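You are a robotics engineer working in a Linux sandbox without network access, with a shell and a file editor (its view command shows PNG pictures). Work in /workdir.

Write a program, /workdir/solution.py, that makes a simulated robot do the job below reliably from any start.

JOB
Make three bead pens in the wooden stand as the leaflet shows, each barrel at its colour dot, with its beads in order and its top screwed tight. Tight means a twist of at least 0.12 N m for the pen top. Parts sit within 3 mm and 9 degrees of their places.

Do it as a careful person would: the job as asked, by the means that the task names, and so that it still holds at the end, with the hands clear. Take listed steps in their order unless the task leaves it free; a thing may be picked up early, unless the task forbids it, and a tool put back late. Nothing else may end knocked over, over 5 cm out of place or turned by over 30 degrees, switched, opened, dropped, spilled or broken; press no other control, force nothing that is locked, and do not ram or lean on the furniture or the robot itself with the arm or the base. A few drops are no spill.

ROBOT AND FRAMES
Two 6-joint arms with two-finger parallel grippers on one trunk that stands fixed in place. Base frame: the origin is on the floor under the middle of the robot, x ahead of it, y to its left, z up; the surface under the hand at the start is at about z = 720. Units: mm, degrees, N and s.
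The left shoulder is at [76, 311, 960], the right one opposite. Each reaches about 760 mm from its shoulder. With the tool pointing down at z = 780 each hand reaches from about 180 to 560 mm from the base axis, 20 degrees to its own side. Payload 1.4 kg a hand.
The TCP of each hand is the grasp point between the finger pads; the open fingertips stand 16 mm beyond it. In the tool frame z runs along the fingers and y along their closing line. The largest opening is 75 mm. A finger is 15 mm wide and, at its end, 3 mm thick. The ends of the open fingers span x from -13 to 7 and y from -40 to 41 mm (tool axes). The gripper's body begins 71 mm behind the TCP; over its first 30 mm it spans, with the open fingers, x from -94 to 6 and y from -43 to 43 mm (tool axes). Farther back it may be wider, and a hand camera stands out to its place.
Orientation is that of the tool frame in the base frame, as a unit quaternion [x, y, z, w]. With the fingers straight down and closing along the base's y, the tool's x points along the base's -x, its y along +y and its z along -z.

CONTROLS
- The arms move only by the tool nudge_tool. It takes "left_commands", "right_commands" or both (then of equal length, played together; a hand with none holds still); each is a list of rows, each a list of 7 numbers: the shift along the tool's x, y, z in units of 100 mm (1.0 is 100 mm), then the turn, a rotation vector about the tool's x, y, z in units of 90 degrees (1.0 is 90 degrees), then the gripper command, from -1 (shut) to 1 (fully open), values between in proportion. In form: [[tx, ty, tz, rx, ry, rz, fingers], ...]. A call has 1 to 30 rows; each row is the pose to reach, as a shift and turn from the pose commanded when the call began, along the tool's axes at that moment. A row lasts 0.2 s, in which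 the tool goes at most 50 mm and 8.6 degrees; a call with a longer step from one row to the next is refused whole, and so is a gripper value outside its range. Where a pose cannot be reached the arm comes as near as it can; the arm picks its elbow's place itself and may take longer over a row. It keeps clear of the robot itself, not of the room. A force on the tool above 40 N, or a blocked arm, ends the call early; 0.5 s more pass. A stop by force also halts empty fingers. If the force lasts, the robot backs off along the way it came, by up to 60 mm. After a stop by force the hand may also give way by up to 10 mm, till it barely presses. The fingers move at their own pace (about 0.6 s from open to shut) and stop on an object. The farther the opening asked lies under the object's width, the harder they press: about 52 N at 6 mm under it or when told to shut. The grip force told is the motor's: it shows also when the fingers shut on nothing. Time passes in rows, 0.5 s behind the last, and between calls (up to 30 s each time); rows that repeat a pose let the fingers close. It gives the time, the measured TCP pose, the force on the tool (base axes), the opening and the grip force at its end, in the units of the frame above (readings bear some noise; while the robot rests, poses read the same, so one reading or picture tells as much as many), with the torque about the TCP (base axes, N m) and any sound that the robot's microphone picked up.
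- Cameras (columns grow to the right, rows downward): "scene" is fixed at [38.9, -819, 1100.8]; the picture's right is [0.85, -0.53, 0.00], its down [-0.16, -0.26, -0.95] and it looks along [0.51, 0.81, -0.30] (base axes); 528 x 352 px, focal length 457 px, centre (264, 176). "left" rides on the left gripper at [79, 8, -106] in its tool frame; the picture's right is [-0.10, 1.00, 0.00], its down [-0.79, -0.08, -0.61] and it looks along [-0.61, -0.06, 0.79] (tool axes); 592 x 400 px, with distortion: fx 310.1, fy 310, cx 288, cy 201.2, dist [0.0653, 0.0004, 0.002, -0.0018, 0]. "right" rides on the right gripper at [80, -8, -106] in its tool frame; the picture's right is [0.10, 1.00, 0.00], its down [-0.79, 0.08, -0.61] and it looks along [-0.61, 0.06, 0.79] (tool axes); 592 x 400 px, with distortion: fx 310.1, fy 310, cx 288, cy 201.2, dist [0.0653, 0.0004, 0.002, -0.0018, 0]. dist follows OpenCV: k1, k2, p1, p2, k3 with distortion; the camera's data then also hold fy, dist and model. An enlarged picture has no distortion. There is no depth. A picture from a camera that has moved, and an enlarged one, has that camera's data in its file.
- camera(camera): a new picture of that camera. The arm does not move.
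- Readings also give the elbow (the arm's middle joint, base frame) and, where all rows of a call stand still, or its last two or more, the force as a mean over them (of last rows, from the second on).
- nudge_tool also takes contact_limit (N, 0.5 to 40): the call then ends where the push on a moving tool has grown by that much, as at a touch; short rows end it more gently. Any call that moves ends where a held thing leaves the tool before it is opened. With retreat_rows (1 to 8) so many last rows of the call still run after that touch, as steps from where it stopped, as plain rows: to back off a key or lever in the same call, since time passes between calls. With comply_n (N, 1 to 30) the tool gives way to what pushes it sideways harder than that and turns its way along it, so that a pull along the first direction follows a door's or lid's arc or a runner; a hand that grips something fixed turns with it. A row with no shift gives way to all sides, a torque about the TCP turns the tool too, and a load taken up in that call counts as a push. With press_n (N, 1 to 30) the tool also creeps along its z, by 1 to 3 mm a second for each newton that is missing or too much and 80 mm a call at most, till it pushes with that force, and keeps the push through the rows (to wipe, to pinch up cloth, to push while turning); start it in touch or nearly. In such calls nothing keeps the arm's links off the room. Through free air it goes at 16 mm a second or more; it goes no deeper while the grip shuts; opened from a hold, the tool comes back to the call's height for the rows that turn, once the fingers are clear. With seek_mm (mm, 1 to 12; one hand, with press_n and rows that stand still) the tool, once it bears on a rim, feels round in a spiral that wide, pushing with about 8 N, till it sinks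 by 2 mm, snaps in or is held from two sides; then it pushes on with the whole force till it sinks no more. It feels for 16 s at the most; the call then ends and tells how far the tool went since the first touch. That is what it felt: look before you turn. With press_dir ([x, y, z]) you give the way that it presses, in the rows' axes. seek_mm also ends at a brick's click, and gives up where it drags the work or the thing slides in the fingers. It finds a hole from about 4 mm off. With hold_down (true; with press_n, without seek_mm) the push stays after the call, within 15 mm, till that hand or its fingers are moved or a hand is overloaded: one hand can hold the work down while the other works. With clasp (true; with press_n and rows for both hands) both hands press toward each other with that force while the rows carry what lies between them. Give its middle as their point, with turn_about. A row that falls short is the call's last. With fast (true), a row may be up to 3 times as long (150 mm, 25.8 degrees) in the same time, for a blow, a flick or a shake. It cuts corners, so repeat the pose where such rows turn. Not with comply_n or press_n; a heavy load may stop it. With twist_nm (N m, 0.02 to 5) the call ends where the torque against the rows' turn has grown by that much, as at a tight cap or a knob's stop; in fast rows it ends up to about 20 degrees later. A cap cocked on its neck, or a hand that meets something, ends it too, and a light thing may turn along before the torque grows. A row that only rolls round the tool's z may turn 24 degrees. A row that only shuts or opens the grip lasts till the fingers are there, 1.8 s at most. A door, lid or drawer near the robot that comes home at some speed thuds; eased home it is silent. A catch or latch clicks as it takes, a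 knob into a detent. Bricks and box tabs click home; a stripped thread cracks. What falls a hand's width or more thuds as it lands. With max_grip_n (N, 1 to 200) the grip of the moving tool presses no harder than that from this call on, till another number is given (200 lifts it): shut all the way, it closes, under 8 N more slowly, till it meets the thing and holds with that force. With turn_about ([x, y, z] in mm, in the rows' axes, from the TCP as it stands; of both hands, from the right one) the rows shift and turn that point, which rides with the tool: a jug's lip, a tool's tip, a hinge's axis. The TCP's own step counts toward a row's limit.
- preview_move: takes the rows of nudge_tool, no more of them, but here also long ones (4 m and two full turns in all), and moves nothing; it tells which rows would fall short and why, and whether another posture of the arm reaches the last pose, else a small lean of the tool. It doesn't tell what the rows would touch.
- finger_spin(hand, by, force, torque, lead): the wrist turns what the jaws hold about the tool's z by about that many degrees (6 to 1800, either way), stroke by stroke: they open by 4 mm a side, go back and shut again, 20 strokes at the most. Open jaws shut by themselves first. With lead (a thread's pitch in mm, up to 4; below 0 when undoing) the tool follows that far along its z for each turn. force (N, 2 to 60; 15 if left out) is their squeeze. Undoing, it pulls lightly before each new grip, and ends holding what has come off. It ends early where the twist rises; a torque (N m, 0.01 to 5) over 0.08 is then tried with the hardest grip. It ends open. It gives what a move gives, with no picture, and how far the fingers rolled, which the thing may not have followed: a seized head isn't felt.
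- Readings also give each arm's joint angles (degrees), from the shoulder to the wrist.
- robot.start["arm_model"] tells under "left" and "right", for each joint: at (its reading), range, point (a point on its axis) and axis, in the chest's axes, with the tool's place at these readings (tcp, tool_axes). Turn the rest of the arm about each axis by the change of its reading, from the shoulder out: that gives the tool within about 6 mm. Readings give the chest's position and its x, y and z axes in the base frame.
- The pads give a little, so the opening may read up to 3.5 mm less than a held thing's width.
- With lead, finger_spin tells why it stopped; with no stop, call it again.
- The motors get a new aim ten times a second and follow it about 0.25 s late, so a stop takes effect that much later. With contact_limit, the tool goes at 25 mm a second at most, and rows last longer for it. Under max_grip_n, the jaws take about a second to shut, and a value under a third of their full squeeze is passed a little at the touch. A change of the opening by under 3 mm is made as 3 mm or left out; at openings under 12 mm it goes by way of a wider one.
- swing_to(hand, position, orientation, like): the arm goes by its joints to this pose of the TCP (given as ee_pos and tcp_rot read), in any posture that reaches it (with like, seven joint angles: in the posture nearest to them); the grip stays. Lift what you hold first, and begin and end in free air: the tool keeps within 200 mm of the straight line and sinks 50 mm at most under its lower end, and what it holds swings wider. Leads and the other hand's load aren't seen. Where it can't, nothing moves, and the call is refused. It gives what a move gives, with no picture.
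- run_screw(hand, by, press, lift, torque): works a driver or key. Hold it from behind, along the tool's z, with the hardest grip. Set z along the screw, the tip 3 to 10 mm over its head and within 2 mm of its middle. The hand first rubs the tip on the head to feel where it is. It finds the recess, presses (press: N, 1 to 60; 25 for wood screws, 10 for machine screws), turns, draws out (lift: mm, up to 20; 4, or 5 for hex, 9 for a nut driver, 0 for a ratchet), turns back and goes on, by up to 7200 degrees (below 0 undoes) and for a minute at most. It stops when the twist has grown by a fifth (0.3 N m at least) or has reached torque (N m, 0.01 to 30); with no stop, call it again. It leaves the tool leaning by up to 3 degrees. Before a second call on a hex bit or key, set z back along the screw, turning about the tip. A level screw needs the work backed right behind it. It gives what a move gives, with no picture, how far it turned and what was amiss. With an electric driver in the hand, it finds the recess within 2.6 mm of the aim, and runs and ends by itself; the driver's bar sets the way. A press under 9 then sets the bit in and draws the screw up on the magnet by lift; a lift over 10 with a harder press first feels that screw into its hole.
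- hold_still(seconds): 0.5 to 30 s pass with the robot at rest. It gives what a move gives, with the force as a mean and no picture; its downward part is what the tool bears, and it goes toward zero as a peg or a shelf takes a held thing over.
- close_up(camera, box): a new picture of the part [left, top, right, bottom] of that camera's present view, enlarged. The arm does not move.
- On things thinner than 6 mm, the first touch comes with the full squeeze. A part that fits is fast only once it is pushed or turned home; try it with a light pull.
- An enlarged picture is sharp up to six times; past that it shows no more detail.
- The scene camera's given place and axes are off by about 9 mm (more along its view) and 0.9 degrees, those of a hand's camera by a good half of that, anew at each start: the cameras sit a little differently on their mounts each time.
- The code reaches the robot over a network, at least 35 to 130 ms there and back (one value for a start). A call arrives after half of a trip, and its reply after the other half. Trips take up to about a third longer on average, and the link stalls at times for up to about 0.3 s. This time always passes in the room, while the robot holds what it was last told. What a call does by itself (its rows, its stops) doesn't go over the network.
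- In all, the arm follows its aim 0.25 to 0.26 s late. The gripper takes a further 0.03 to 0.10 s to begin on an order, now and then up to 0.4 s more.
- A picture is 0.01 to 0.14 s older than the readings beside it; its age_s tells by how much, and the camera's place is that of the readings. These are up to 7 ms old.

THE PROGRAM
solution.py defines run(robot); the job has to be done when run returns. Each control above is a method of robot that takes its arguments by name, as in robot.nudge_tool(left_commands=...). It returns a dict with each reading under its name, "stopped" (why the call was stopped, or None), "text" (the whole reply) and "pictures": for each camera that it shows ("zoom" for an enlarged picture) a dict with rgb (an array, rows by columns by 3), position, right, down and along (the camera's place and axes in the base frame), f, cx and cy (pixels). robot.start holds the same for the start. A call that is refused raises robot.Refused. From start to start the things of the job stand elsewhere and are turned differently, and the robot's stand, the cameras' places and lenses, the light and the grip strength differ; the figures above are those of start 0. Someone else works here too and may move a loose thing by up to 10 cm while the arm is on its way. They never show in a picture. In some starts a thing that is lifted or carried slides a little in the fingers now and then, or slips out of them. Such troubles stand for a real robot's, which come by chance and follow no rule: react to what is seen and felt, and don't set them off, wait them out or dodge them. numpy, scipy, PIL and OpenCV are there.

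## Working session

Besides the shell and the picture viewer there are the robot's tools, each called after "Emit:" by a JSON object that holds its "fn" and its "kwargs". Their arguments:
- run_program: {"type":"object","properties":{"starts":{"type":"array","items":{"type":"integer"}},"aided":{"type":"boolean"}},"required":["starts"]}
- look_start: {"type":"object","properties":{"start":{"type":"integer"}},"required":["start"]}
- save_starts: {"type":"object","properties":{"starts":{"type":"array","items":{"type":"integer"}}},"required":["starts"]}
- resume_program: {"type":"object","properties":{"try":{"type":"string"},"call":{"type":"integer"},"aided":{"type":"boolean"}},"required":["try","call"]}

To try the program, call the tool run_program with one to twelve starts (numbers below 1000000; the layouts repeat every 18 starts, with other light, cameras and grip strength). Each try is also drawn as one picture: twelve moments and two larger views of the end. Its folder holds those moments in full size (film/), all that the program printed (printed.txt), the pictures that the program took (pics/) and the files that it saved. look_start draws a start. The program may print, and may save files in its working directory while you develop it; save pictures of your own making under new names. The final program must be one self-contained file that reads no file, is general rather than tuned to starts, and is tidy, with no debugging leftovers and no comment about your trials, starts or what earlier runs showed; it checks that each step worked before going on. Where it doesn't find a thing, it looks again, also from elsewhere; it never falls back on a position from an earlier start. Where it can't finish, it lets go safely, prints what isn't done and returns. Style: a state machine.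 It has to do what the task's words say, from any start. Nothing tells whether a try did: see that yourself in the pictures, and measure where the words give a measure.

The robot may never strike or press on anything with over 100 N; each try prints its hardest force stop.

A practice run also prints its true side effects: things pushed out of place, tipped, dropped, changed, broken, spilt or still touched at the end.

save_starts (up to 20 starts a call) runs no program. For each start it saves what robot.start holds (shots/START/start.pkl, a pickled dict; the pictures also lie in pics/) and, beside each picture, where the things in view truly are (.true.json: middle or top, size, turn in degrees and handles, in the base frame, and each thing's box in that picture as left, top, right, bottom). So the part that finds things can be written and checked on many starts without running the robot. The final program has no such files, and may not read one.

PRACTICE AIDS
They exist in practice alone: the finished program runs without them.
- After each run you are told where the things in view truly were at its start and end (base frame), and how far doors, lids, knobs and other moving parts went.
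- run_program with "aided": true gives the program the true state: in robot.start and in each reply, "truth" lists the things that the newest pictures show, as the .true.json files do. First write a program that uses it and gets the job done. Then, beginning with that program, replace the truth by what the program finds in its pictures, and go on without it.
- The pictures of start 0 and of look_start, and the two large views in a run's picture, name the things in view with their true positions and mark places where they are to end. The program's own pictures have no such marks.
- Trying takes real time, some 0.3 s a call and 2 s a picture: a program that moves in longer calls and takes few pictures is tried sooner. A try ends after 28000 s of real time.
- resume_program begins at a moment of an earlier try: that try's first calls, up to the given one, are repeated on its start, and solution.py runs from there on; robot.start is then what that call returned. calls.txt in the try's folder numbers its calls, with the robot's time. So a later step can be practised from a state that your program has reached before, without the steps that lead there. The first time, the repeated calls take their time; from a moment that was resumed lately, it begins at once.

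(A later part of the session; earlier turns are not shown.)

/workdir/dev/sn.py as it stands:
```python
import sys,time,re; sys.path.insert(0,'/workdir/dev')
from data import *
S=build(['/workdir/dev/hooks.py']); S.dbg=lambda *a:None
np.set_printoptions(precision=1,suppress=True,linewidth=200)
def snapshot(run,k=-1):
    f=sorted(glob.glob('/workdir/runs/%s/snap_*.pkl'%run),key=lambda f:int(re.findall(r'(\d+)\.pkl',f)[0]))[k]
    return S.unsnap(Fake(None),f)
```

```bash
cd /workdir; cat src/60_survey.py src/80_job.py
```

```text
# ---------------------------------------------------------------- looking round

# Where the cameras look: a point of the board's left half, the hand's swing and tilt, and the distance.
STATIONS = ((-155, 330, 0, 0, 280), (10, 320, -15, 15, 260), (0, 90, 15, 20, 270), (-150, 100, 25, 0, 280),
            (-15, 0, -15, 35, 240))
FAR_STATIONS = ((110, 40, -40, 15, 260), (140, 230, 0, 20, 280), (80, 450, 0, 15, 280), (-110, 520, 10, 0, 280),
                (-170, 230, -30, 0, 230), (-90, 20, -40, 0, 230))


class Scout:
    """Moves the cameras about, and keeps the room and the calibration up with what they show."""

    def __init__(self, robot):
        self.arms = [Arm(robot, side) for side in ("left", "right")]
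        self.room = Room(self.arms)
        self.calibration = Calibration(self.arms)
        self.tips = []
        self.views, self.visited = [], []

    # ---- moving

    def travel(self, arm, p, yaw, tilt, **care):
        for _ in range(2):
            if not arm.in_step:
                arm.resync()
            if arm.follow(self.room.way_to(arm, p, yaw, tilt, **care)):
                return
        raise Trouble("the %s arm did not get through" % arm.side)

    def park(self, arm):
        home = np.array([255.0, 410.0 * arm.sign, 960.0])
        if np.linalg.norm(arm.pose()[0] - home) > 25:
            self.travel(arm, home, 20.0 * arm.sign, 5.0)

    def face(self, arm, target, yaw, tilt, distance, **wishes):
        """Brings an arm's camera to bear on a target; tells whether it could."""
        for pose in itertools.islice(self.room.viewpoints(arm, target, yaw, tilt, distance, **wishes), 3):
            try:
                self.travel(arm, *pose)
                return True
            except Trouble:
                continue
        return False

    def azimuth(self, arm, point):
        return heading(point - arm.chain.base)

    # ---- the first survey

    def measure_fingers(self, arm):
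        """Notes where the open fingertips show, until they have been seen well twice."""
        if sum(seen.view.arm is arm for seen in self.tips) < 4:
            view = arm.look(2.4, at=arm.locate(HEEL))
            pair = [fingertip(view, side, arm.width) for side in (-1, 1)]
            if all(pair):
                self.tips += pair

    def find_stand(self):
        """Sets the board's rough place from the first sockets that a wide picture shows."""
        views, found = [], []
        for x, y, tilt in ((290, 200, 8), (350, 150, 20), (240, 150, 0), (380, 300, 20)):
            for arm in self.arms:
                arm.opening = FULL_OPENING
                at = np.array([x, y * arm.sign, 960.0])
                self.travel(arm, at, -20.0 * arm.sign, tilt)
                views.append(arm.look())
                arm.white = mat_colour([view for view in views if view.arm is arm])
                self.measure_fingers(arm)
                found += sockets(views[-1])
            if len(found) >= 2:
                break
        else:
            raise Trouble("the stand is not to be seen")
        offsets = {colour + " socket": (1 - k) * SOCKET_PITCH for k, colour in enumerate(LEAFLET)}
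        self.room.origin = np.median([seen.anchor * [1, 1, 0] - [0, offsets[seen.kind], 0] for seen in found], 0)
        return views

    def sweep(self, arm, stations):
        """Pictures of an arm's half of the board, in postures like those of its work."""
        views = []
        self.park(self.room.other(arm))
        for x, y, swing, tilt, distance in stations:
            target = self.room.on_board([x, y * arm.sign, STAND_TOP_Z + 5])
            if self.face(arm, target, self.azimuth(arm, target) + swing * arm.sign, tilt, distance):
                views += [arm.look()] + [arm.look(2.4, centre=np.array([column, 0])) for column in (172, 412)]
                self.measure_fingers(arm)
        return views

    def survey(self):
        views = self.find_stand()
        for arm in self.arms:
            views += self.sweep(arm, STATIONS)
            arm.white = mat_colour([view for view in views if view.arm is arm and view.f < 400])
        self.calibrate(views)
        self.list_barrels(views)
        self.views, self.visited = views, [part.centre for part in self.room.parts]
        for kind in KINDS:
            self.follow_leads(kind)

    def calibrate(self, views):
        """Calibrates on the things that are one of a kind, then on all sockets and upright beads."""
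        seen = [one for view in views for one in sockets(view) + upright_beads(view)]
        single = [one for one in seen if sum(one.kind in layers for layers in LEAFLET.values()) < 2]
        for chosen, apart, leeway in ((single, np.inf, 2.0), (seen, 7.0, 0.3)):
            self.calibration = Calibration(self.arms)
            for one in self.tips:
                self.calibration.add(one, noise=0.12)
            groups = self.group(chosen, apart)
            marks = [self.mark(group, leeway) for group in groups]
            self.room.pens = []
            for colour in LEAFLET:
                own = [mark for mark, group in zip(marks, groups) if group[0].kind == colour + " socket"]
                if not own:
                    raise Trouble("the %s dot is not to be seen" % colour)
                self.room.pens.append(Pen(colour, own[0]))
            row = sorted((pen.socket for pen in self.room.pens), key=lambda mark: mark.at[1])
            self.calibration.spans = [(a, b, SOCKET_PITCH) for a, b in zip(row, row[1:])]
            self.calibration.solve(12)
            self.room.align()
            for view in views:
                view.place()
        self.room.parts = []
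        for mark, group in zip(marks, groups):
            kind = group[0].kind
            if len(group) > 1 and self.missing(kind) > 0:
                self.room.parts.append(Part(kind, mark, KINDS[kind][0].mouth, UP))

    def resting(self, seen):
        """Where the anchor of something seen is, given that it rests on the mat or on the table."""
        at = seen.view.on_level(seen.pixel, seen.anchor[2])
        if seen.kind in KINDS and self.room.off_mat(at) > 3:
            return seen.view.on_level(seen.pixel, seen.anchor[2] - MAT_Z + TABLE_Z)
        return at

    def group(self, seen, apart):
        """Sorts sightings into groups that show the same thing, the best seen first."""
        groups = []
        for one in sorted(seen, key=lambda one: -one.score):
            for group in groups:
                if group[0].kind == one.kind and np.linalg.norm(self.resting(group[0]) - self.resting(one)) < apart:
                    group.append(one)
                    break
            else:
                groups.append([one])
        return sorted(groups, key=lambda group: -sum(one.score for one in group))

    def mark(self, group, leeway):
        """A new mark for a group of sightings, which go into the calibration."""
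        at = np.median([self.resting(one) for one in group], 0)
        at[2] = self.resting(group[0])[2]
        mark = Mark(at, 4.0 if group[0].kind in KINDS and abs(self.room.off_mat(at) - 3) < 4 else leeway)
        for one in group:
            self.calibration.add(one, mark, 0.3 + 0.3 / one.view.scale(at))
        return mark

    def list_barrels(self, views):
        neck = self.room.on_board(RACK + (BARREL_LENGTH - COLLAR) * UP)
        seen = [one for view in views if view.shows(neck, -60) for one in barrels_near(view, neck)]
        self.room.barrels = []
        for colour in (pen.colour for pen in self.room.pens if not pen.seated):
            for group in self.group([one for one in seen if one.kind == colour + " barrel"], 7.0)[:1]:
                self.room.barrels.append(Part(colour, self.mark(group, 1.5), axis=UP, barrel=True))
        self.calibration.solve(2)

    def find_barrel(self, colour):
        """The barrel of a colour; the rack is looked at anew if it is not listed."""
        if all(barrel.kind != colour for barrel in self.room.barrels):
            neck = self.room.on_board(RACK + (BARREL_LENGTH - COLLAR) * UP)
            self.list_barrels(self.surroundings(neck, 30))
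        for barrel in self.room.barrels:
            if barrel.kind == colour:
                return barrel
        raise Trouble("the %s barrel is not to be found" % colour)

    # ---- finding beads and tops

    def listed(self, kind):
        return [part for part in self.room.parts if part.kind == kind]

    def missing(self, kind):
        """How many parts of a kind the pens still need beyond those that are listed."""
        return sum(LEAFLET[pen.colour][pen.layers:].count(kind) for pen in self.room.pens) - len(self.listed(kind))

    def nearer_arm(self, point):
        return self.arms[int(point[1] < 0)]

    def follow_leads(self, kind):
        """Studies the likeliest new places that the latest views show, until no part of a kind is missing."""
        if self.missing(kind) <= 0:
            return
        seen, rest = [], KINDS[kind][0].height / 2
        for view in self.views:
            view.place()
            places = view.on_level(view.project(likely_places(view, kind)), MAT_Z + rest)
            seen += filter(None, (part_near(view, kind, at, 6) for at in places[self.room.gaps(places) > 0]))
        places = [np.median([self.resting(one) for one in group], 0) for group in self.group(seen, 7.0)]
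        fresh = (at for at in places if all(np.linalg.norm(at - old) > 10 for old in self.visited))
        for at in itertools.islice(fresh, self.missing(kind) + 3):
            if self.missing(kind) > 0:
                self.study(kind, at)

    def study(self, kind, at):
        """Looks closely at a place and lists the part that lies there, with the way it lies."""
        arm, shape, sightings, looks = self.nearer_arm(at), KINDS[kind][0], [], 0
        self.visited.append(at)
        self.park(self.room.other(arm))
        for swing in (0, 55, -55, 100, -100):
            if looks - len(sightings) == 2 or len(sightings) == 3:
                break
            if not self.face(arm, at, self.azimuth(arm, at) + swing, 5, 200, sway=(30, 45, 60)):
                continue
            view, looks = arm.look(4, at=at), looks + 1
            for bead in upright_beads(view):
                if bead.score > 0.5 and np.linalg.norm(self.resting(bead) - at) < 14:
                    dbg('study upright', kind, bead.kind, bead.score)
                    return self.enter([bead], KINDS[bead.kind][0].mouth, UP)
            seen = part_near(view, kind, view.on_level(view.project(at), MAT_Z + shape.height / 2), 9)
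            dbg('study', kind, at, seen and seen.score)
            if seen:
                sightings.append(seen)
                at = self.resting(seen)
        if sightings:
            axis, score = resting_axis(sightings, shape)
            if score > (0.5 if shape is CAP and len(sightings) > 1 else 0.58):
                self.enter(sightings, 0.0, axis)

    def enter(self, sightings, rise, axis):
        """Lists a part in place of any other that was thought to be there."""
        part = Part(sightings[0].kind, self.mark(sightings, 0.7), rise, axis, heading(axis))
        self.calibration.solve(2)
        self.room.parts = [old for old in self.room.parts if np.linalg.norm(old.centre - part.centre) > 9] + [part]

    def surroundings(self, at, tilt=0):
        """Wide pictures of the table round a point."""
        arm, views = self.nearer_arm(at), []
        self.park(self.room.other(arm))
        for swing in (-25, 25):
            if self.face(arm, at, self.azimuth(arm, at) + swing, tilt, 300):
                views.append(arm.look())
        return views

    def search(self, kind, views):
        self.views, self.visited = views, [part.centre for part in self.room.parts]
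        self.follow_leads(kind)

    def look_near(self, kind, last_seen):
        """Looks for a missing part at and round the place where it was last seen."""
        at = last_seen * [1, 1, 0] + (self.room.floor(last_seen) + 7) * UP
        if self.room.gaps(at) > 0:
            self.study(kind, at)
        if self.missing(kind) > 0:
            self.search(kind, self.surroundings(at))

    def look_everywhere(self, kind):
        """Looks ever farther afield until a part of this kind is listed."""
        for stations, arm in itertools.product((STATIONS, FAR_STATIONS), self.arms):
            self.search(kind, self.sweep(arm, stations))
            if self.listed(kind):
                return
        raise Trouble("no %s part is to be found" % kind)

    def confirm(self, part, view):
        """Checks in a close view that a part still lies as listed, and refines its place."""
        beads = [bead for bead in upright_beads(view) if bead.kind == part.kind] if part.rise else []
        seen = min(beads, key=lambda bead: np.linalg.norm(bead.anchor - part.mark.at), default=None)
        if seen is None or np.linalg.norm(self.resting(seen) - part.mark.at) > 10:
            seen = part_near(view, part.kind, part.centre, 6)
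            dbg('confirm by outline', part.kind, seen and seen.score)
            if seen is None:
                raise Trouble("the %s part is not where it was" % part.kind)
            seen.pixel = view.project(seen.anchor + part.rise * UP)
        at = view.on_level(seen.pixel, part.mark.at[2])
        dbg('confirm', part.kind, seen.score, at - part.mark.at)
        if np.linalg.norm(at - part.mark.at) > 4:
            part.mark = Mark(at, part.mark.leeway)
        self.calibration.add(seen, part.mark, 0.2)
        self.calibration.solve(2)
        view.place()
        part.facing = fit_outline(Patch(view, part.centre), part.centre, part.shape, 2.0, part.axis)[2]

# ---------------------------------------------------------------- the job, as a state machine

MOST_SETBACKS = 9


class Job(Worker):
    """Each state is a method that returns the next state; any trouble leads to the state recover."""

    def __init__(self, robot):
        super().__init__(robot)
        self.faults = (Trouble, robot.Refused)
        self.pen = self.kind = self.part = self.stance = None
        self.last_seen = None
        self.setbacks = 0
        self.given_up = []

    def run(self):
        state = self.look_round
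        while state:
            try:
                dbg('STATE', state.__name__, self.pen and self.pen.colour, self.kind, max(arm.reply['time_s'] for arm in self.arms))
                HOOK(self, state)
                state = state()
            except self.faults as trouble:
                print("Trouble:", trouble)
                dbg('TROUBLE', trouble)
                self.setbacks += 1
                state = self.recover if self.setbacks < MOST_SETBACKS + 3 else self.finish

    def in_turn(self, *choices):
        """The first choice at first, and the next one after each setback."""
        return choices[self.setbacks % len(choices)]

    def look_round(self):
        self.survey()
        return self.choose

    def choose(self):
        """Goes by the leaflet: the barrels, the beads layer by layer, the tops, and then the screwing."""
        pens = [pen for pen in self.room.pens if not pen.tight and pen not in self.given_up]
        if not pens:
            return self.finish
        self.pen = min(pens, key=lambda pen: pen.seated + pen.layers)
        self.kind = ("barrel", *LEAFLET[self.pen.colour], None)[self.pen.seated + self.pen.layers]
        self.setbacks, self.last_seen = 0, self.pen.socket.at
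        return self.locate

    def locate(self):
        if self.kind is None:
            return self.screw
        if self.kind == "barrel":
            return self.fetch_barrel
        if not self.listed(self.kind):
            self.look_everywhere(self.kind)
        return self.fetch

    def look_again(self):
        """Finds out what has become of a bead or top that is no longer where it was listed."""
        self.look_near(self.kind, self.last_seen)
        return self.locate

    def fetch_barrel(self):
        self.part = self.find_barrel(self.pen.colour)
        grip = barrel_grip(self.room, self.part, self.pen)
        if not grip:
            raise Trouble("the %s barrel is out of reach" % self.pen.colour)
        self.park(self.room.other(grip.arm))
        self.take_barrel(self.part, grip)
        return self.place

    def fetch(self):
        """Takes the handiest part of the kind that is due; one that lies badly is first moved."""
        plans = [(plan_grip(self.room, part, self.pen), part) for part in self.listed(self.kind)]
        grip, self.part = min(plans, key=lambda plan: plan[0].cost if plan[0] else np.inf)
        self.last_seen = self.part.centre
        for again in (False, True):
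            if grip is None:
                raise Trouble("the %s part is out of reach" % self.kind)
            dbg('grip', self.kind, grip.direct, grip.arm.side, self.part.centre, grip.yaw, grip.tilt, grip.last_tilt, grip.cost)
            self.park(self.room.other(grip.arm))
            self.confirm(self.part, self.reach_for(self.part, grip))
            if again or self.part.suits(grip.yaw):
                break
            grip = plan_grip(self.room, self.part, self.pen)
        self.take(self.part, grip)
        return self.place if grip.direct else self.move

    def move(self):
        """Puts the held part down where it can be taken better."""
        self.last_seen = self.set_down(self.pen)
        self.setbacks += 1
        return self.look_again if self.setbacks < MOST_SETBACKS else self.give_up

    def place(self):
        self.last_seen = self.pen.socket.at
        if self.kind == "barrel":
            self.seat(self.pen, self.in_turn(105, 75, 125, 55))
        else:
            self.thread(self.pen, self.in_turn(58, 100, 75, 45))
        return self.check

    def check(self):
        """Looks whether the part has come to its place: with the watching camera, and then from elsewhere."""
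        pen = self.pen
        middle = pen.filled(pen.layers) if pen.seated else pen.neck
        for swing, arm in [(None, self.watcher), *itertools.product((-40, 10), self.arms)]:
            if swing is not None:
                self.park(self.room.other(arm))
                if not self.face(arm, middle, self.azimuth(arm, middle) + swing * arm.sign, 45, 220, ignore=[pen]):
                    continue
            if self.shows_next(pen, arm.look(3.5, at=middle)):
                pen.layers += pen.seated
                pen.seated = True
                return self.choose
        raise Trouble("the %s part is not on the %s pen" % (self.kind, pen.colour))

    def screw(self):
        choices = stances(self.room, self.pen)
        if not choices:
            raise Trouble("the hands cannot both reach the %s pen" % self.pen.colour)
        stance = choices[min(self.setbacks // 2 * 3, len(choices) - 1)]
        dbg('stance', stance.holder.side, stance.yaw, stance.tilt, stance.first, stance.last)
        self.park(stance.turner)
        self.stance = stance
        self.hold_barrel(self.pen, stance, self.in_turn(2.0, 5.0, 0.0))
        self.tighten(self.pen, stance)
        return self.leave

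    def leave(self):
        stance, self.stance = self.stance, None
        self.leave_pen(stance)
        return self.choose if self.pen.tight else self.recover

    def recover(self):
        """Frees the hands, and tries the step again or gives its pen up."""
        if self.stance:
            return self.leave
        if self.pen is None:
            return self.look_round
        if self.pen.tight:
            return self.choose
        if self.held:
            self.held.arm.shift(25 * UP, pace=5)
            if self.held.lost:
                self.last_seen, self.held = self.held.arm.pose()[0], None
        if self.setbacks >= MOST_SETBACKS:
            return self.give_up
        if self.held:
            again = self.kind == "barrel" or (self.held.grip.direct and self.in_turn(False, True, True))
            return self.place if again else self.move
        if self.kind not in KINDS:
            return self.locate
        self.room.parts = [part for part in self.room.parts if part is not self.part]
        return self.look_again

    def give_up(self):
        """Leaves a pen unfinished, with nothing in the hands, and goes on with the others."""
        if self.held and self.kind == "barrel":
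            self.put_back()
        elif self.held:
            self.set_down(self.pen)
        self.given_up.append(self.pen)
        return self.choose

    def finish(self):
        for arm in self.arms:
            try:
                self.park(arm)
            except self.faults:
                print("The %s hand could not be taken home." % arm.side)
        done = [pen.colour for pen in self.room.pens if pen.tight]
        for colour in LEAFLET:
            if colour not in done:
                print("Not done: the %s pen." % colour)


def run(robot):
    Job(robot).run()
```

```bash
cd /workdir; cat src/70_work.py; cat dev/hooks.py dev/r2.py b.sh
```

```text
# ---------------------------------------------------------------- the steps of the work

@dataclass
class Held:
    """A part in a hand, with its middle (a barrel: its foot) and its axis in the tool's frame."""
    arm: Arm
    part: Part
    grip: Grip
    centre: np.ndarray
    axis: np.ndarray
    width: float

    @property
    def load(self):
        """Balls (x, y, z, radius) that fill the part."""
        if not self.part.barrel:
            return [np.r_[self.centre, 9]]
        return [np.r_[self.centre + length * self.axis, 5] for length in range(5, 140, 10)]

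    @property
    def lost(self):
        return self.arm.width < self.width - 4

    @property
    def upright_tilt(self):
        """The tool's tilt at which the part stands upright."""
        return np.degrees(np.arctan2(-self.axis[0], -self.axis[2]))


@dataclass
class Sight:
    """A rod's tip as the watching hand sees it, and by how much that hand sees the other off its readings."""
    tip: np.ndarray
    offset: np.ndarray
    doubt: float
    part_seen: bool = False

    @property
    def target(self):
        """The tip for the hand that holds the part."""
        return self.tip - self.offset


class Worker(Scout):
    """Takes parts and builds the pens."""

    def __init__(self, robot):
        super().__init__(robot)
        self.held = self.watcher = None

    # ---- taking a bead or a top

    def reach_for(self, part, grip):
        """Opens the hand over a part and looks at it from there."""
        grip.arm.opening = jaws_for(part.shape)
        self.travel(grip.arm, grip.p + 45 * UP, grip.yaw, grip.tilt)
        return grip.arm.look(3.5, at=part.centre)

    def straddle(self, part, grip):
        """Sets the open fingers down on both sides of a part; gives its middle in the tool's frame."""
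        arm = grip.arm
        goal = pinch_poses(self.room, part, np.array([grip.yaw]), np.array([grip.tilt]))[0][0]
        wanted = grip.rot.T @ (part.centre - goal)
        corner = HEEL - [TIP_WIDTH * (grip.tilt < 0), 0, 0]
        landing = goal + grip.rot @ corner
        arm.go((goal + 20 * UP, grip.yaw, grip.tilt), pace=12)
        arm.hover(landing - 2.5 * UP, grip.rot, corner, 8, 1.2)
        for attempt in range(4):
            arm.touch_down(corner, landing[2])
            landed = arm.locate(corner)
            centre = part.centre + np.clip(landed[2] - landing[2] - 0.5, -7, 3) * UP
            view = arm.look(4, at=centre)
            patch = Patch(view, centre, detail=6.0)
            shift, score, _ = fit_outline(patch, centre, part.shape, 5, part.axis)
            dbg('low', part.kind, score, shift, centre[2] - part.centre[2])
            if score < 0.35:
                break
            p, rot = arm.pose()
            point = rot.T @ (meeting(view.planes(patch.pixel(shift)), centre, (5, 5, 0.6)) - p)
            miss = rot @ (point - wanted) * [1, 1, 0]
            dbg('  miss', turn(UP, -grip.yaw) @ miss)
            ahead, leeway = miss @ level(grip.yaw), 0.25 * attempt
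            if -2.5 - leeway < ahead < (1.5 if part.shape is FLAT else 2.5) + leeway and np.linalg.norm(miss) < 3.5:
                return point * [1, 0, 1]
            arm.dip(-5, corner)
            arm.hover(landed + miss, grip.rot, corner, 3, 1.0, 1.5)
        arm.shift(45 * UP)
        raise Trouble("the %s part did not come between the fingers" % part.kind)

    def take(self, part, grip):
        arm = grip.arm
        self.room.tried.append(grip)
        centre = self.straddle(part, grip)
        arm.grip(0, max_grip_n=22)
        held = Held(arm, part, grip, centre, arm.pose()[1].T @ part.axis, arm.width)
        dbg('grip', arm.width, arm.squeeze)
        if abs(arm.width - part.shape.width + 1) > 3.5:
            self.let_go(arm, part.shape)
            raise Trouble("the fingers did not close on the %s part" % part.kind)
        self.held = held
        self.room.parts.remove(part)
        arm.shift(10 * UP, pace=4)
        arm.shift(35 * UP)
        self.check_hold()

    def check_hold(self):
        if self.held.lost:
            raise Trouble("the %s part slipped out" % self.held.part.kind)

    def let_go(self, arm, shape):
        arm.grip(jaws_for(shape))
        arm.shift(12 * UP, pace=5)
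        arm.shift(35 * UP)

    def set_down(self, pen):
        """Puts the held bead or top on a free spot of the mat; gives where its middle should be."""
        held, arm, shape = self.held, self.held.arm, self.held.part.shape
        (spot, yaw), tilt = free_spot(self.room, held, pen), held.grip.last_tilt
        rot = attitude(yaw, tilt)
        skin = np.vstack([held.centre + shape.hull() @ frame(held.axis).T, finger_points(arm.width)])
        lowest = held.centre + rot.T @ UP * ((skin - held.centre) @ rot[2]).min()
        dbg('set down', spot, yaw, tilt, rot @ held.axis, lowest - held.centre)
        self.park(self.room.other(arm))
        self.travel(arm, spot + 40 * UP - rot @ lowest, yaw, tilt, load=held.load)
        self.check_hold()
        arm.go((spot + 12 * UP - rot @ lowest, yaw, tilt), pace=8)
        arm.touch_down(lowest, spot[2])
        centre = arm.locate(held.centre) * [1, 1, 0] + (spot[2] + shape.height / 2) * UP
        dbg('  down', arm.locate(lowest) - spot, arm.force, arm.width)
        self.held = None
        self.let_go(arm, shape)
        return centre

    # ---- barrels

    def take_barrel(self, barrel, grip):
        arm = grip.arm
        arm.opening = 32
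        self.travel(arm, grip.p + 15 * UP - 40 * level(grip.yaw), grip.yaw, grip.tilt)
        view = arm.look(3, at=barrel.mark.at - 10 * UP)
        seen = barrel_near(view, barrel.kind, barrel.mark.at, 14)
        if not seen:
            self.room.barrels.remove(barrel)
            raise Trouble("the %s barrel is not where it was" % barrel.kind)
        self.calibration.add(seen, barrel.mark, 0.3)
        self.calibration.solve(2)
        view.place()
        neck = meeting(view.planes(seen.pixel), barrel.mark.at)
        goal = neck - BARREL_GRIP * UP
        arm.go((goal, grip.yaw, grip.tilt), pace=8)
        arm.settle(goal, grip.rot, across=1.0, along=2.0)
        arm.grip(0, max_grip_n=200)
        dbg('barrel', barrel.kind, arm.side, grip.yaw, grip.tilt, arm.pose()[0] - goal, arm.width, arm.squeeze)
        if not 6 < arm.width < 11:
            arm.grip(32)
            arm.shift(15 * UP - 40 * level(grip.yaw))
            raise Trouble("the fingers did not close on the %s barrel" % barrel.kind)
        p, rot = arm.pose()
        foot = neck - (BARREL_LENGTH - COLLAR) * UP
        self.held = Held(arm, barrel, grip, rot.T @ (foot - p), rot.T @ UP, arm.width)
        self.room.barrels.remove(barrel)
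        arm.shift(50 * UP, pace=6)
        self.check_hold()

    def measure_barrel(self, pen):
        """Finds where the held barrel is, as against its socket, and how it leans."""
        held, arm, mouth = self.held, self.held.arm, pen.socket.at
        p, rot = arm.pose()
        axis = rot @ held.axis
        end = p + rot @ held.centre + NIB * axis
        views = arm.look(2, at=end + 10 * UP), self.room.other(arm).look(3, at=end - 8 * UP)
        own, side = seen = [barrel_near(view, pen.colour, end, 16, axis, np.arange(-20, 21.0)) for view in views]
        patch = Patch(views[1], mouth, (26, 26))
        place, depth = hole_in(patch, mouth, SOCKET_RADIUS, 12)
        dbg('  foot', place, depth, [s and round(s.score, 2) for s in seen])
        if not all(seen) or depth < 0.4:
            raise Trouble("the %s barrel is not to be seen over its socket" % pen.colour)
        end = meeting(views[0].planes(own.pixel)[:1] + moved(views[1].planes(side.pixel), mouth - patch.room(place)), end)
        axis = unit(meeting([(unit(np.cross(one.view.ray(one.pixel), one.axis)), 0 * UP) for one in seen], axis))
        dbg('  in hand', rot.T @ (end - NIB * axis - p) - held.centre, axis * 57, 'off', end - NIB * axis - mouth)
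        held.centre, held.axis = rot.T @ (end - NIB * axis - p), rot.T @ axis
        return Seen("socket", views[1], patch.pixel(place), mouth, depth)

    def seat(self, pen, swing):
        """Lets the held barrel down into its socket."""
        held, arm, mouth, yaw = self.held, self.held.arm, pen.socket.at, self.held.grip.last_yaw
        rot = attitude(yaw, held.upright_tilt)
        self.travel(arm, mouth + 25 * UP - rot @ held.centre, yaw, held.upright_tilt, load=held.load)
        self.check_hold()
        self.watch(arm, mouth + 20 * UP, yaw, pen, swing)
        for _ in range(3):
            for _ in range(2):
                socket = self.measure_barrel(pen)
                arm.hover(mouth, attitude(yaw, held.upright_tilt), held.centre, 6, 1.0)
                self.check_hold()
            sunk = arm.sink(arm.locate(held.centre)[2] - mouth[2] + 26, held.centre, patience=2)
            depth = mouth[2] - arm.locate(held.centre)[2]
            dbg(' sunk', sunk, depth, arm.force)
            self.check_hold()
            if depth > NIB + 2:
                break
            arm.dip(-depth - 16, held.centre)
        else:
            raise Trouble("the %s barrel does not go into its socket" % pen.colour)
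        self.leave_barrel()
        self.calibration.add(socket, pen.socket, 0.4)
        self.calibration.solve(2)

    def put_back(self):
        """Lets the held barrel down into the rack where it stood."""
        held, arm, yaw = self.held, self.held.arm, self.held.grip.yaw
        rot, mouth = attitude(yaw, held.upright_tilt), held.part.mark.at * [1, 1, 0] + RACK_TOP_Z * UP
        self.park(self.room.other(arm))
        self.travel(arm, mouth + 25 * UP - rot @ held.centre, yaw, held.upright_tilt, load=held.load)
        arm.hover(mouth, rot, held.centre, 6, 1.0)
        arm.sink(26, held.centre)
        self.leave_barrel()
        self.room.barrels.append(held.part)

    def leave_barrel(self):
        arm, self.held = self.held.arm, None
        arm.grip(16)
        arm.grip(30)
        arm.shift(-35 * level(arm.yaw))

    # ---- threading

    def watch(self, arm, target, yaw, pen, swing):
        """Brings the other hand's camera to look at a point of a pen, swung round from an arm's heading."""
        self.watcher = self.room.other(arm)
        if not self.face(self.watcher, target, yaw + swing * arm.sign, 48, 250, ignore=[pen], sway=(30, 18, 70)):
            raise Trouble("no place to watch the %s pen from" % pen.colour)

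    def rod_planes(self, pen, view, tip, bottom):
        """The planes in which a view shows a rod's tip, with the held part's bottom at a height above it."""
        ray = unit(tip - view.at)
        covered = max(7 * -ray[2] / np.hypot(*ray[:2]) + 1.5 - bottom, 0)
        bare = pen.tip[2] - pen.filled(pen.layers)[2]
        planes, reach = [], 8
        if bare - covered < 10:
            shape = KINDS[pen.beads[-1]][0]
            centre = tip - (bare + shape.height / 2) * UP
            patch = Patch(view, centre, (22, 22), 5.0)
            shift, score, _ = fit_outline(patch, centre, shape, 8)
            dbg('  bead below', score, shift)
            if score > 0.3:
                planes, reach, tip = view.planes(patch.pixel(shift))[:1], 2, tip + patch.room(shift) - centre
        if bare - covered > 3.5:
            seen = rod_near(view, tip - covered * UP, min(bare - covered - 1, 22), reach, end=not covered)
            if seen:
                planes = view.planes(seen.pixel)[:1 if covered else 2]
        if not planes:
            raise Trouble("the rod of the %s pen is not to be seen" % pen.colour)
        return planes

    def find_held(self, sight, own, side):
        """Finds the held part along the ray of its own hand's picture, by the picture from the side."""
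        held, arm, shape = self.held, self.held.arm, self.held.part.shape
        p, rot = arm.pose()
        centre, axis = p + rot @ held.centre, rot @ held.axis
        patch = Patch(own, centre, detail=6.0)
        shift, score, _ = fit_outline(patch, centre, shape, 5, axis)
        planes = own.planes(patch.pixel(shift)) if score > 0.35 else []
        centre = meeting(planes + [(rot[:, 1], centre)], centre, (1.5, 1.5, 2.5))
        patch = Patch(side, centre + sight.offset, (30, 30), 6.0)
        found, fingers, outline = fingers_near(patch, p + sight.offset, rot, arm.width, min(2 + 2 * sight.doubt, 10))
        if fingers > 0.3:
            sight.offset, sight.doubt = sight.offset + patch.room(found) - patch.point, 1.0
            patch.hide(outline)
        ray, seen_at = unit(centre - own.at), centre + sight.offset
        slide = patch.flat(seen_at + ray) - patch.flat(seen_at)
        weight = np.linalg.inv(3.5 ** 2 * np.outer(slide, slide) + sight.doubt ** 2 * np.eye(2))
        shift, share = outline_near(patch, seen_at, shape, axis, weight)
        sight.part_seen = share > 0.25
        dbg('  held own %.2f fingers %.2f' % (score, fingers), found, 'arc %.2f' % share, shift, 'depth %.1f' % (3.5 ** 2 * slide @ weight @ shift))
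        if sight.part_seen:
            centre = centre + 3.5 ** 2 * (slide @ weight @ shift) * ray
            sight.offset, sight.doubt = patch.room(patch.flat(seen_at) + shift) - centre, 1.0
        elif sight.doubt > 1.5:
            raise Trouble("the %s hand is not to be seen from the side" % arm.side)
        held.centre = rot.T @ (centre - p)
        sight.doubt = 1.5

    def measure(self, pen, sight):
        """Finds the held part and the rod's tip in both hands' pictures."""
        held, arm, half = self.held, self.held.arm, self.held.part.shape.height / 2
        middle = (arm.locate(held.centre) + sight.target - 6 * UP) / 2
        own, side = arm.look(3.5, at=middle), self.watcher.look(4.2, at=middle + sight.offset)
        old = held.centre
        self.find_held(sight, own, side)
        bottom = arm.locate(held.centre)[2] - half - sight.target[2]
        planes = self.rod_planes(pen, side, sight.tip, bottom)
        planes += moved(self.rod_planes(pen, own, sight.target, bottom)[:1], sight.offset)
        sight.tip = meeting(planes, sight.tip)
        dbg('  measure', sight.offset, 'hold', held.centre - old, 'tip', sight.tip - pen.tip, 'rel', arm.locate(held.centre) - sight.target - half * UP)

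    def line_up(self, pen, rot, sight, search):
        """Brings the held part's bore over a rod's tip."""
        held, arm = self.held, self.held.arm
        for attempt in range(4):
            self.measure(pen, sight)
            goal = sight.target + search + (held.part.shape.height / 2 - 0.5) * UP
            out = arm.locate(held.centre) - goal
            miss = np.linalg.norm(out + out[2] * arm.arc(held.centre))
            if 1.5 < out[2] < 8 and miss < 0.5 + 0.25 * attempt:
                return
            ok = arm.hover(goal, rot, held.centre, 5, 0.45, 1.5)
            dbg('  hover', ok, 'was %.1f' % miss)
            self.check_hold()

    def thread(self, pen, swing):
        """Puts the held bead or top on a pen's rod, and lets go once the rod is seen to be in it."""
        held, arm, shape = self.held, self.held.arm, self.held.part.shape
        half, tilt = shape.height / 2, held.upright_tilt
        depth, enough = (5.5, 3.2) if shape is CAP else (11.0, 7.0)
        yaw = threading_yaws(self.room, arm, pen, [tilt])[tilt][0]
        rot, sight = attitude(yaw, tilt), Sight(pen.tip, np.zeros(3), 5.0)
        self.travel(arm, pen.tip + (half + 28) * UP - rot @ held.centre, yaw, tilt, load=held.load)
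        self.check_hold()
        arm.hover(pen.tip + half * UP, rot, held.centre, 11, 3.0, 3.0)
        self.watch(arm, pen.tip, yaw, pen, swing)
        for search in (0, 0, 1.2, -1.2):
            self.line_up(pen, rot, sight, search * level(yaw + 90 * (swing > 90)))
            ok = arm.sink(arm.locate(held.centre)[2] - half - sight.target[2] + depth, held.centre)
            dbg(' sunk', ok, arm.force)
            self.check_hold()
            self.measure(pen, sight)
            miss = sight.target + half * UP - arm.locate(held.centre)
            if np.hypot(*miss[:2]) < 3.5 and miss[2] > enough:
                break
            arm.dip(-miss[2] - 11, held.centre)
        else:
            raise Trouble("the %s part does not go on the %s pen" % (held.part.kind, pen.colour))
        arm.grip(jaws_for(shape) + 2)
        self.held = None
        arm.shift(30 * UP - 15 * level(yaw))

    def shows_next(self, pen, view):
        """Whether a view shows the part that a pen was to get next in its place."""
        if not pen.seated:
            return barrel_near(view, pen.colour, pen.neck, 11) is not None
        shape, colour = KINDS[LEAFLET[pen.colour][pen.layers]]
        centre = pen.crown if shape is CAP else pen.filled(pen.layers) + shape.height / 2 * UP
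        if pen.layers:
            last = KINDS[pen.beads[-1]][0]
            below = pen.filled(pen.layers) - last.height / 2 * UP + last.hull()
        else:
            below = pen.neck + np.vstack([circle(BARREL_RADIUS, z) for z in (COLLAR, -14)])
        patch = Patch(view, centre, (22, 34), 5.0)
        rims = [rim(patch.flat(hull)) for hull in (below, centre + shape.hull())]
        place, _ = patch.match(*np.concatenate(rims, 1), 9)
        shift, score, _ = fit_outline(patch, patch.room(place), shape, 1.5)
        gap = colour_gap(body_colour(patch, place + shift, 0.4 * shape.width), colour)
        dbg('check', LEAFLET[pen.colour][pen.layers], score, place, 'gap', gap)
        return score > 0.46 and gap < 0.45

    # ---- screwing

    def hold_barrel(self, pen, stance, deeper):
        """Grips a pen's barrel between the stand and its first bead."""
        arm, rot = stance.holder, attitude(stance.yaw, HOLD_TILT)
        arm.opening = 30
        self.travel(arm, pen.waist + 6 * UP - 24 * level(stance.yaw) - rot @ HOLD_POINT, stance.yaw, HOLD_TILT)
        view = arm.look(3, at=pen.neck - 10 * UP)
        neck = barrel_near(view, pen.colour, pen.neck, 14)
        if not neck:
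            raise Trouble("the %s barrel is not to be seen" % pen.colour)
        waist = meeting(view.planes(neck.pixel), pen.neck, (4, 4, 4)) + pen.waist - pen.neck + deeper * level(stance.yaw)
        arm.go((waist + 4 * UP - rot @ HOLD_POINT, stance.yaw, HOLD_TILT), pace=5)
        ok = arm.settle(waist, rot, HOLD_POINT, across=0.8, along=1.2)
        arm.grip(0, max_grip_n=200)
        dbg('holder', 'waist', waist - pen.waist, ok, arm.locate(HOLD_POINT) - waist, arm.width, arm.squeeze, arm.force)
        if not 7.5 < arm.width < 10.5:
            raise Trouble("the fingers did not close on the %s barrel" % pen.colour)

    def find_top(self, pen, stance):
        """Where the top's middle is, as seen from both ends of the turning hand's stroke."""
        arm, planes, above = stance.turner, [], pen.crown + 22 * UP
        arm.opening = TURN_OPENING
        start = above - attitude(stance.last, stance.tilt) @ stance.point
        self.travel(arm, start, stance.last, stance.tilt, hands_gap=0)
        arm.wary = True
        for yaw in (stance.last, stance.first):
            arm.pivot(above, stance.point, yaw, stance.tilt)
            view = arm.look(3.5, at=pen.crown)
            patch = Patch(view, pen.crown, (24, 24), 5.0)
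            shift, score, _ = fit_outline(patch, pen.crown, CAP, 11)
            dbg('  top', score, shift)
            if score < 0.42:
                raise Trouble("the top of the %s pen is not to be seen" % pen.colour)
            planes += view.planes(patch.pixel(shift))
        centre = meeting(planes, pen.crown, (4, 4, 2))
        dbg('  centre', centre - pen.crown, [round(n @ (centre - at), 1) for n, at in planes])
        return centre

    def stroke(self, stance, centre, bias, opening):
        """Turns the hand round a top and back; gives the turn, and the twist and opening at its end."""
        arm = stance.turner
        arm.settle(centre, attitude(stance.first, stance.tilt), stance.point, across=2.0, along=1.8, tries=6)
        start = arm.yaw
        was = arm.locate(stance.point) - centre
        stance.last = arm.pivot(centre, stance.point, stance.last, stance.tilt, opening=opening, max_grip_n=200)
        result = wrap(start - arm.yaw), arm.twist(centre), arm.width
        dbg('stroke', was, arm.locate(stance.point) - centre, '%.0f M %.2f w %.1f' % result, arm.force, stance.first, stance.last, [l[:80] for l in arm.reply['text'].split('\n') if not l.startswith(('left','right','chest','time'))])
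        STATE(arm)
        stance.first = arm.pivot(centre + bias, stance.point, stance.first, stance.tilt, opening=TURN_OPENING)
        bias += 0.5 * np.clip(centre - arm.locate(stance.point), -3, 3)
        if stance.first - stance.last < 18:
            raise Trouble("the %s hand has no room to turn" % arm.side)
        return result

    def tighten(self, pen, stance):
        """Turns a top stroke by stroke, until it has long taken more than the twist asked for."""
        arm, bias = stance.turner, np.zeros(3)
        centre = self.find_top(pen, stance)
        arm.hover(centre, attitude(stance.first, stance.tilt), stance.point, 0, 1.2, 1.5)
        idle = np.mean([self.stroke(stance, centre, bias, TURN_OPENING)[1] for _ in range(2)])
        limit, firm, misses = max(MOST_TURN, pen.turned + 500), [], 0
        while len(firm) < 3 or sum(firm) < FIRM_TURN:
            if pen.turned > limit:
                raise Trouble("the top of the %s pen does not get tight" % pen.colour)
            turned, twist, width = self.stroke(stance, centre, bias, 0)
            if abs(width - CAP.width + 1) > 2:
                misses += 1
                if misses > 2:
                    raise Trouble("the fingers did not close on the top of the %s pen" % pen.colour)
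                continue
            pen.turned += max(turned - 4, 5)
            firm = firm + [turned] if twist - idle > TIGHT else firm[1:]
            if SHORT and pen.turned > SHORT: break
        pen.tight = True

    def leave_pen(self, stance):
        """Takes both hands off a pen."""
        turner, holder = stance.turner, stance.holder
        if turner.wary:
            turner.grip(TURN_OPENING)
            turner.shift(40 * UP)
            turner.wary = False
        holder.grip(24)
        holder.shift(6 * UP - 30 * level(holder.yaw), pace=6)
        for arm in (turner, holder):
            self.park(arm)

import pickle,time,os,io
np.set_printoptions(precision=2,suppress=True,linewidth=160)
VIEWS=[]; CALLS=[]; TAG=['']; ARMS={}
_vi=View.__init__
def _vinit(self,arm,q,picture):
    _vi(self,arm,q,picture)
    VIEWS.append(dict(side=arm.side,q=q.copy(),errors=arm.errors.copy(),white=arm.white.copy(),width=arm.width,pic={k:v for k,v in picture.items() if k!='rgb'},t=arm.reply['time_s'],tag=caller(),call=COUNT[0]))
View.__init__=_vinit
COUNT=[0]
_rd=Arm.read
def _read(self,reply):
    _rd(self,reply); p,rot=self.pose()
    if CALLS: CALLS[-1].update(side=self.side,p=p,yt=np.array(yaw_and_tilt(rot)),q=self.q.copy(),aim=self.aim.copy(),aimp=self.true_pose(self.aim)[0],force=self.force,torque=np.array(reply[self.side+'_ft_torque']),w=self.width,sq=self.squeeze)
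Arm.read=_read
class Proxy:
    def __init__(s,robot): s._r=robot; s.start=robot.start; s.Refused=robot.Refused
    def __getattr__(s,name):
        f=getattr(s._r,name)
        def g(**k):
            COUNT[0]+=1
            fr=sys._getframe(1); st=[]
            while fr and len(st)<5: st.append(fr.f_code.co_name); fr=fr.f_back
            e=dict(n=COUNT[0],name=name,tag=TAG[0],stack='<'.join(st),rows=len(k.get('left_commands',k.get('right_commands',[])))); CALLS.append(e)
            r=f(**k)
            e.update(t=r.get('time_s'),stopped=r.get('stopped'),notes=[l for l in r['text'].split('\n') if not l.startswith(('left_','right_','time_s','chest'))][:4] if name not in('close_up','camera') else [],truth=r.get('truth'))
            return r
        return g
import sys
def save_log(robot,**more):
    pickle.dump(dict(views=VIEWS,calls=CALLS,start=START[0],**more),open('log.pkl','wb'))
START=[None]
def wrap_robot(robot):
    START[0]=robot.start; return Proxy(robot)
def _names(): return {id(v):k for k,v in globals().items() if isinstance(v,(type,Shape)) and getattr(v,'__module__','')==View.__module__}
def snap(obj,label=''):
    names=_names()
    class P(pickle.Pickler):
        def persistent_id(s,o):
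            if isinstance(o,Proxy): return 'robot'
            if isinstance(o,type) and o.__name__=='Refused': return 'refused'
            if isinstance(o,np.ndarray) and o.ndim==3 and o.dtype==np.uint8: return 'none'
            return names.get(id(o))
    with open('snap_%d.pkl'%COUNT[0],'wb') as f: P(f,4).dump((obj,COUNT[0],START[0]))
    if label: print('snap',COUNT[0],label)
def unsnap(robot,path):
    class U(pickle.Unpickler):
        def persistent_load(s,k): return robot if k=='robot' else robot.Refused if k=='refused' else None if k=='none' else globals()[k]
        def find_class(s,m,n): return robot.Refused if n.endswith('Refused') else super().find_class(m,n)
    obj,COUNT[0],START[0]=U(open(path,'rb')).load(); return obj
def show(arm,tag=''):
    p,rot=arm.pose(); r=arm.reply
    print(tag,r['time_s'],arm.side[0],p,np.array(yaw_and_tilt(rot)),'F',arm.force,'w',arm.width,arm.squeeze,r['stopped'] or '')
def tell(robot,name,near,tag=''):
    for cam in ('left','right','scene'):
        T=robot.camera(camera=cam).get('truth') or []
        c=[t for t in T if name in t['name'] and np.linalg.norm(np.array(t['centre'])-near)<35]
        if c: break
    print('  truth',tag,[(t['name'],t['centre'],t['tilt'],t['yaw']) for t in c])
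def resume(robot):
    import glob
    for f in sorted(glob.glob('/workdir/runs/*/snap_*.pkl'),key=os.path.getmtime)[::-1][:60]:
        try: obj=unsnap(robot,f)
        except Exception as e: continue
        if all(np.abs(np.array(robot.start[a.side+'_joint angles'])[JOINTS]-a.q).max()<0.6 for a in obj.arms) and abs(max(a.reply['time_s'] for a in obj.arms)-robot.start['time_s'])<3:
            print('resumed',f); return obj
    raise SystemExit('no snapshot')
DBG=[]
def dbg(*a):
    TAG[0]=' '.join(str(x) for x in a[:2] if isinstance(x,str))
    line='%4d '%COUNT[0]+' '.join('%.2f'%x if isinstance(x,(float,np.floating)) else str(np.round(x,1)) if isinstance(x,np.ndarray) else str(x) for x in a)
    open('dbg.txt','a').write(line+'\n')
def caller():
    fr=sys._getframe(2)
    while fr.f_code.co_name in('look','<listcomp>','<genexpr>','_vinit'): fr=fr.f_back
    return fr.f_code.co_name
def STATE(arm):
    if 'truth' not in arm.reply: return
    v=arm.look(4,at=arm.locate(HEEL)-20*UP); T=CALLS[-1]['truth'] or []; p=arm.locate(HEEL)
    c=[t for t in T if np.linalg.norm(np.array(t['centre'])[:2]-p[:2])<20 and ('top' in t['name'] or 'barrel' in t['name'])]
    dbg('  st',[(t['name'][4],t['centre'],t['foot_top_z'],t['yaw']) for t in c])
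def HOOK(job,state): pass
SHORT=0

class Abort(Exception): pass
_t0=time.time(); TROUBLES=[0]; ONLY=None; SHORT=150
def HOOK(job,state):
    n=state.__name__
    if n=='choose': snap(job); save_log(job.arms[0].robot)
    if n=='recover': TROUBLES[0]+=1
    if TROUBLES[0]>9: raise Abort('too many troubles')
    if n=='choose' and ONLY and all(p.layers==5 or p in job.given_up for p in job.room.pens):
        job.given_up+=[p for p in job.room.pens if p.colour not in ONLY]
def run(robot):
    robot=wrap_robot(robot)
    try: Job(robot).run()
    except Abort as e: print('ABORT',e)
    finally: save_log(robot)
#!/bin/bash
cd /workdir; cat src/[0-8]*.py "$@" > solution.py; python3 -m py_compile solution.py
```

```bash
cd /workdir; cat dev/ms.py dev/sil2.py dev/sil5.py dev/ed.py; ls runs | tail -20; ls runs/038_start55 | head -30; du -sh runs; df -h /workdir | tail -1
```

```text
from sn import *
import cv2
def lazy(run):
    L=pickle.load(open('/workdir/runs/%s/log.pkl'%run,'rb'))
    files=sorted(glob.glob('/workdir/runs/%s/pics/*_zoom.png'%run),key=lambda f:int(os.path.basename(f).split('_')[0]))[-len(L['views']):]
    for pic in L['start']['pictures'].values():
        if pic['rgb'] is None: pic['rgb']=np.zeros((400,592,3),np.uint8)
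    V={v['call']:(f,v) for f,v in zip(files,L['views'])}
    def view(call):
        f,v=V[call]; arm=S.Arm(Fake(L['start']),v['side']); arm.errors=v['errors']; arm.white=v['white']; arm.q=v['q']; arm.width=v['width']
        w=S.View(arm,v['q'],dict(v['pic'],rgb=np.array(Image.open(f).convert('RGB')))); w.tag=v['tag']; w.call=call; return w
    return L,V,view
def before(run,call):
    f=max((f for f in glob.glob('/workdir/runs/%s/snap_*.pkl'%run) if int(re.findall(r'(\d+)\.pkl',f)[0])<=call),key=lambda f:int(re.findall(r'(\d+)\.pkl',f)[0]))
    return S.unsnap(Fake(None),f)
def draw(patch,*sets,scale=1):
    im=np.uint8(np.clip(patch.image*200,0,255)).copy()
    im=cv2.resize(im,None,fx=scale,fy=scale,interpolation=cv2.INTER_LINEAR)
    for pts,col in sets:
        for p in np.atleast_2d(pts):
            c=(patch.middle+p*[1,-1]*patch.detail+.5)*scale; cv2.circle(im,(int(c[0]),int(c[1])),1,col,-1)
    return im
def sheet(ims,cols,name='/tmp/m.png'):
    h=max(i.shape[0] for i in ims); w=max(i.shape[1] for i in ims); W=np.zeros((h*((len(ims)+cols-1)//cols),w*min(cols,len(ims)),3),np.uint8)
    for k,i in enumerate(ims): W[k//cols*h:k//cols*h+i.shape[0],k%cols*w:k%cols*w+i.shape[1]]=i
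    Image.fromarray(W).save(name)
def label(im,t): cv2.putText(im,t,(2,12),0,0.42,(255,0,0),1); return im
if __name__=='__main__':
    run='035_start36'; L,V,view=lazy(run); ims=[]
    for n in (456,466,472):
        own,side=view(n),view(n+1); j=before(run,n); pen=j.room.pens[2]; arm=own.arm
        p,rot=arm.pose(); centre=p+rot@(S.pinch_points(7,20.)+[-1,0,0])
        patch=S.Patch(side,centre,(30,30),6.0)
        shift,score,outline=S.finger_near(patch,p,rot,arm.width,10); off=patch.room(shift)-centre
        tip=pen.tip+[2.6,2.1,-2]; seen=S.rod_near(side,tip,20,8)
        print(n,shift,score,off,seen.score,side.at,centre, S.yaw_and_tilt(rot))
        ims.append(draw(patch,(outline,(255,0,0)),(patch.flat(tip),(0,0,255)),(patch.flat(side.at+side.ray(seen.pixel)*200),(0,255,0)),(S.rim(patch.flat(centre+off+S.ROUND.hull()))[0],(255,255,0))))
        patch=S.Patch(own,centre,(30,30),6.0)
        ims.append(draw(patch,(patch.flat(p+S.finger_points(arm.width)@rot.T),(255,0,0)),(patch.flat(tip-off),(0,0,255)),(S.rim(patch.flat(centre+S.ROUND.hull()))[0],(255,255,0))))
    sheet(ims,4)
import sys; sys.path.insert(0,'/workdir/dev')
from ms import *
import pickle
def cases(run):
    L,V,view=lazy(run); cur=None; out=[]
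    for l in open('/workdir/runs/%s/dbg.txt'%run):
        n=int(l.split()[0]); m=re.search(r'STATE place (\w+) (\w+)',l)
        if m and m[2]!='barrel': cur=dict(pen=m[1],kind=m[2],start=n,meas=[],sunk=[]); out.append(cur)
        elif cur and ' measure ' in l: cur['meas'].append(n)
        elif cur and ' sunk ' in l: cur['sunk'].append(n)
        elif 'STATE' in l: cur=None
    return L,V,view,[c for c in out if c['meas']]
def held(own,shape):
    p,rot=own.arm.true_pose(own.q); tilt=S.yaw_and_tilt(rot)[1]
    c=p+rot@S.pinch_points(shape.height/2,np.float64(tilt))
    P=S.Patch(own,c,detail=6.0); shift,score,_=S.fit_outline(P,c,shape,6)
    return p,rot,S.meeting(own.planes(P.pixel(shift)),c,(5,5,0.5)),score
def inside(hull,places,margin):
    return np.array([cv2.pointPolygonTest(np.float32(hull),tuple(pl),True)>-margin for pl in places])
def outline(patch,p,rot,width,centre,shape,axis=S.UP):
    skin=S.finger_points(width); skin=skin[skin[:,2]>-15]
    near=np.sign((patch.view.at-p)@rot[:,1])
    bodies=[p+skin[skin[:,1]*near>0]@rot.T,centre+shape.hull()@S.frame(axis).T,p+skin[skin[:,1]*near<0]@rot.T]
    rims=[S.rim(patch.flat(b),n) for b,n in zip(bodies,(120,56,120))]; out=[]
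    for k,(pl,no) in enumerate(rims):
        keep=np.linalg.norm(pl-patch.flat(centre),axis=1)<18
        for other,_ in rims[:k]: keep&=~inside(other,pl,0.6)
        out.append((pl[keep],no[keep]))
    return out
def peaks(score,detail):
    (c,r),s=S.summit(score); y,x=np.indices(score.shape); rest=np.where(np.hypot(x-c,y-r)>2*detail,score,0)
    return (np.array([c,r])-len(score)//2)*[1,-1]/detail,s,rest.max()
if __name__=='__main__':
    R=[]
    for run in sorted(glob.glob('/workdir/runs/038_start*')):
        run=os.path.basename(run); L,V,view,cs=cases(run)
        for c in cs:
            n=c['meas'][0]; side=view(n); own=view(max(k for k in V if k<n)); shape=S.KINDS[c['kind']][0]
            p,rot,ctr,so=held(own,shape); P=S.Patch(side,ctr,(30,30),5.0)
            o=outline(P,p,rot,own.arm.width,ctr,shape); e=[P.edges(pl,no,10) if len(pl) else np.zeros((0,101,101)) for pl,no in o]
            sh,s,s2=peaks(np.concatenate(e).mean(0),5.0)
            sw=abs(S.wrap(S.heading(ctr-side.at)-S.yaw_and_tilt(rot)[0]))
            im=draw(P,*[(pl+sh,col) for (pl,_),col in zip(o,((255,0,0),(0,255,0),(0,128,255)))])[40:-40,40:-40].copy()
            R.append((run[-2:],n,c['kind'],so,sh,s,s2,sw,[len(x) for x in e],label(im,'%s %d %.2f %.2f sw%d'%(run[-2:],n,s,s2,sw))))
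    pickle.dump(R,open('/tmp/R.pkl','wb'))
    print(len(R)); print('score',np.percentile([r[5] for r in R],[0,5,25,50,75]).round(2).tolist(),'margin',np.percentile([r[5]-r[6] for r in R],[0,5,10,25,50]).round(2).tolist(),'swing',np.percentile([r[7] for r in R],[0,10,50,90,100]))
    print('offset',np.percentile(np.abs([r[4] for r in R]),[50,90,100],axis=0))
    R.sort(key=lambda r:r[5]-r[6]); sheet([r[-1] for r in R[:14]+R[30::25][:7]],7)
import sys; sys.path.insert(0,'/workdir/dev')
from sil2 import *
def fingerness(patch):
    im=patch.blurred(0.25); r,g,b=np.moveaxis(im,-1,0)
    green=(g-np.minimum(r,b))/(g+0.1); tint=(im.max(-1)-im.min(-1))/(im.max(-1)+0.1)
    return np.clip((0.10-green)/0.07,0,1)*np.clip((0.42-tint)/0.15,0,1)*np.clip((0.75-g)/0.25,0,1)
if __name__=='__main__':
    ims=[]
    for run in sorted(glob.glob('/workdir/runs/038_start*')):
        run=os.path.basename(run); L,V,view,cs=cases(run)
        for c in cs[int(sys.argv[1])::7][:2]:
            n=c['meas'][0]; side=view(n); own=view(max(k for k in V if k<n)); shape=S.KINDS[c['kind']][0]
            p,rot,ctr,so=held(own,shape); P=S.Patch(side,ctr,(19,19),4.5)
            ims+=[label(draw(P),'%s %d %s'%(run[-2:],n,c['kind'])),np.uint8(fingerness(P)*255)[...,None].repeat(3,-1)]
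    sheet(ims,8)
def sub(p,pairs):
    p='/workdir/src/'+p; s=open(p).read()
    for a,b in pairs:
        assert s.count(a)==1,(p,a,s.count(a))
        s=s.replace(a,b)
    open(p,'w').write(s)
def between(p,start,end,new):
    p='/workdir/src/'+p; s=open(p).read(); a=s.index(start); b=s.index(end,a) if end else len(s)
    open(p,'w').write(s[:a]+new+s[b:])
035_start53
036_start0
037_start0
037_start1
037_start2
037_start3
037_start4
037_start5
038_start54
038_start55
038_start57
038_start58
038_start59
038_start62
038_start63
038_start65
038_start66
038_start67
038_start69
038_start70
calls.txt
dbg.txt
film
film.png
log.pkl
pics
printed.txt
snap_124.pkl
snap_154.pkl
snap_185.pkl
snap_336.pkl
snap_376.pkl
snap_423.pkl
snap_483.pkl
snap_520.pkl
snap_560.pkl
snap_612.pkl
snap_92.pkl
solution.py
2.7G	runs
/dev/vda        252G  4.2G   77G   6% /
```

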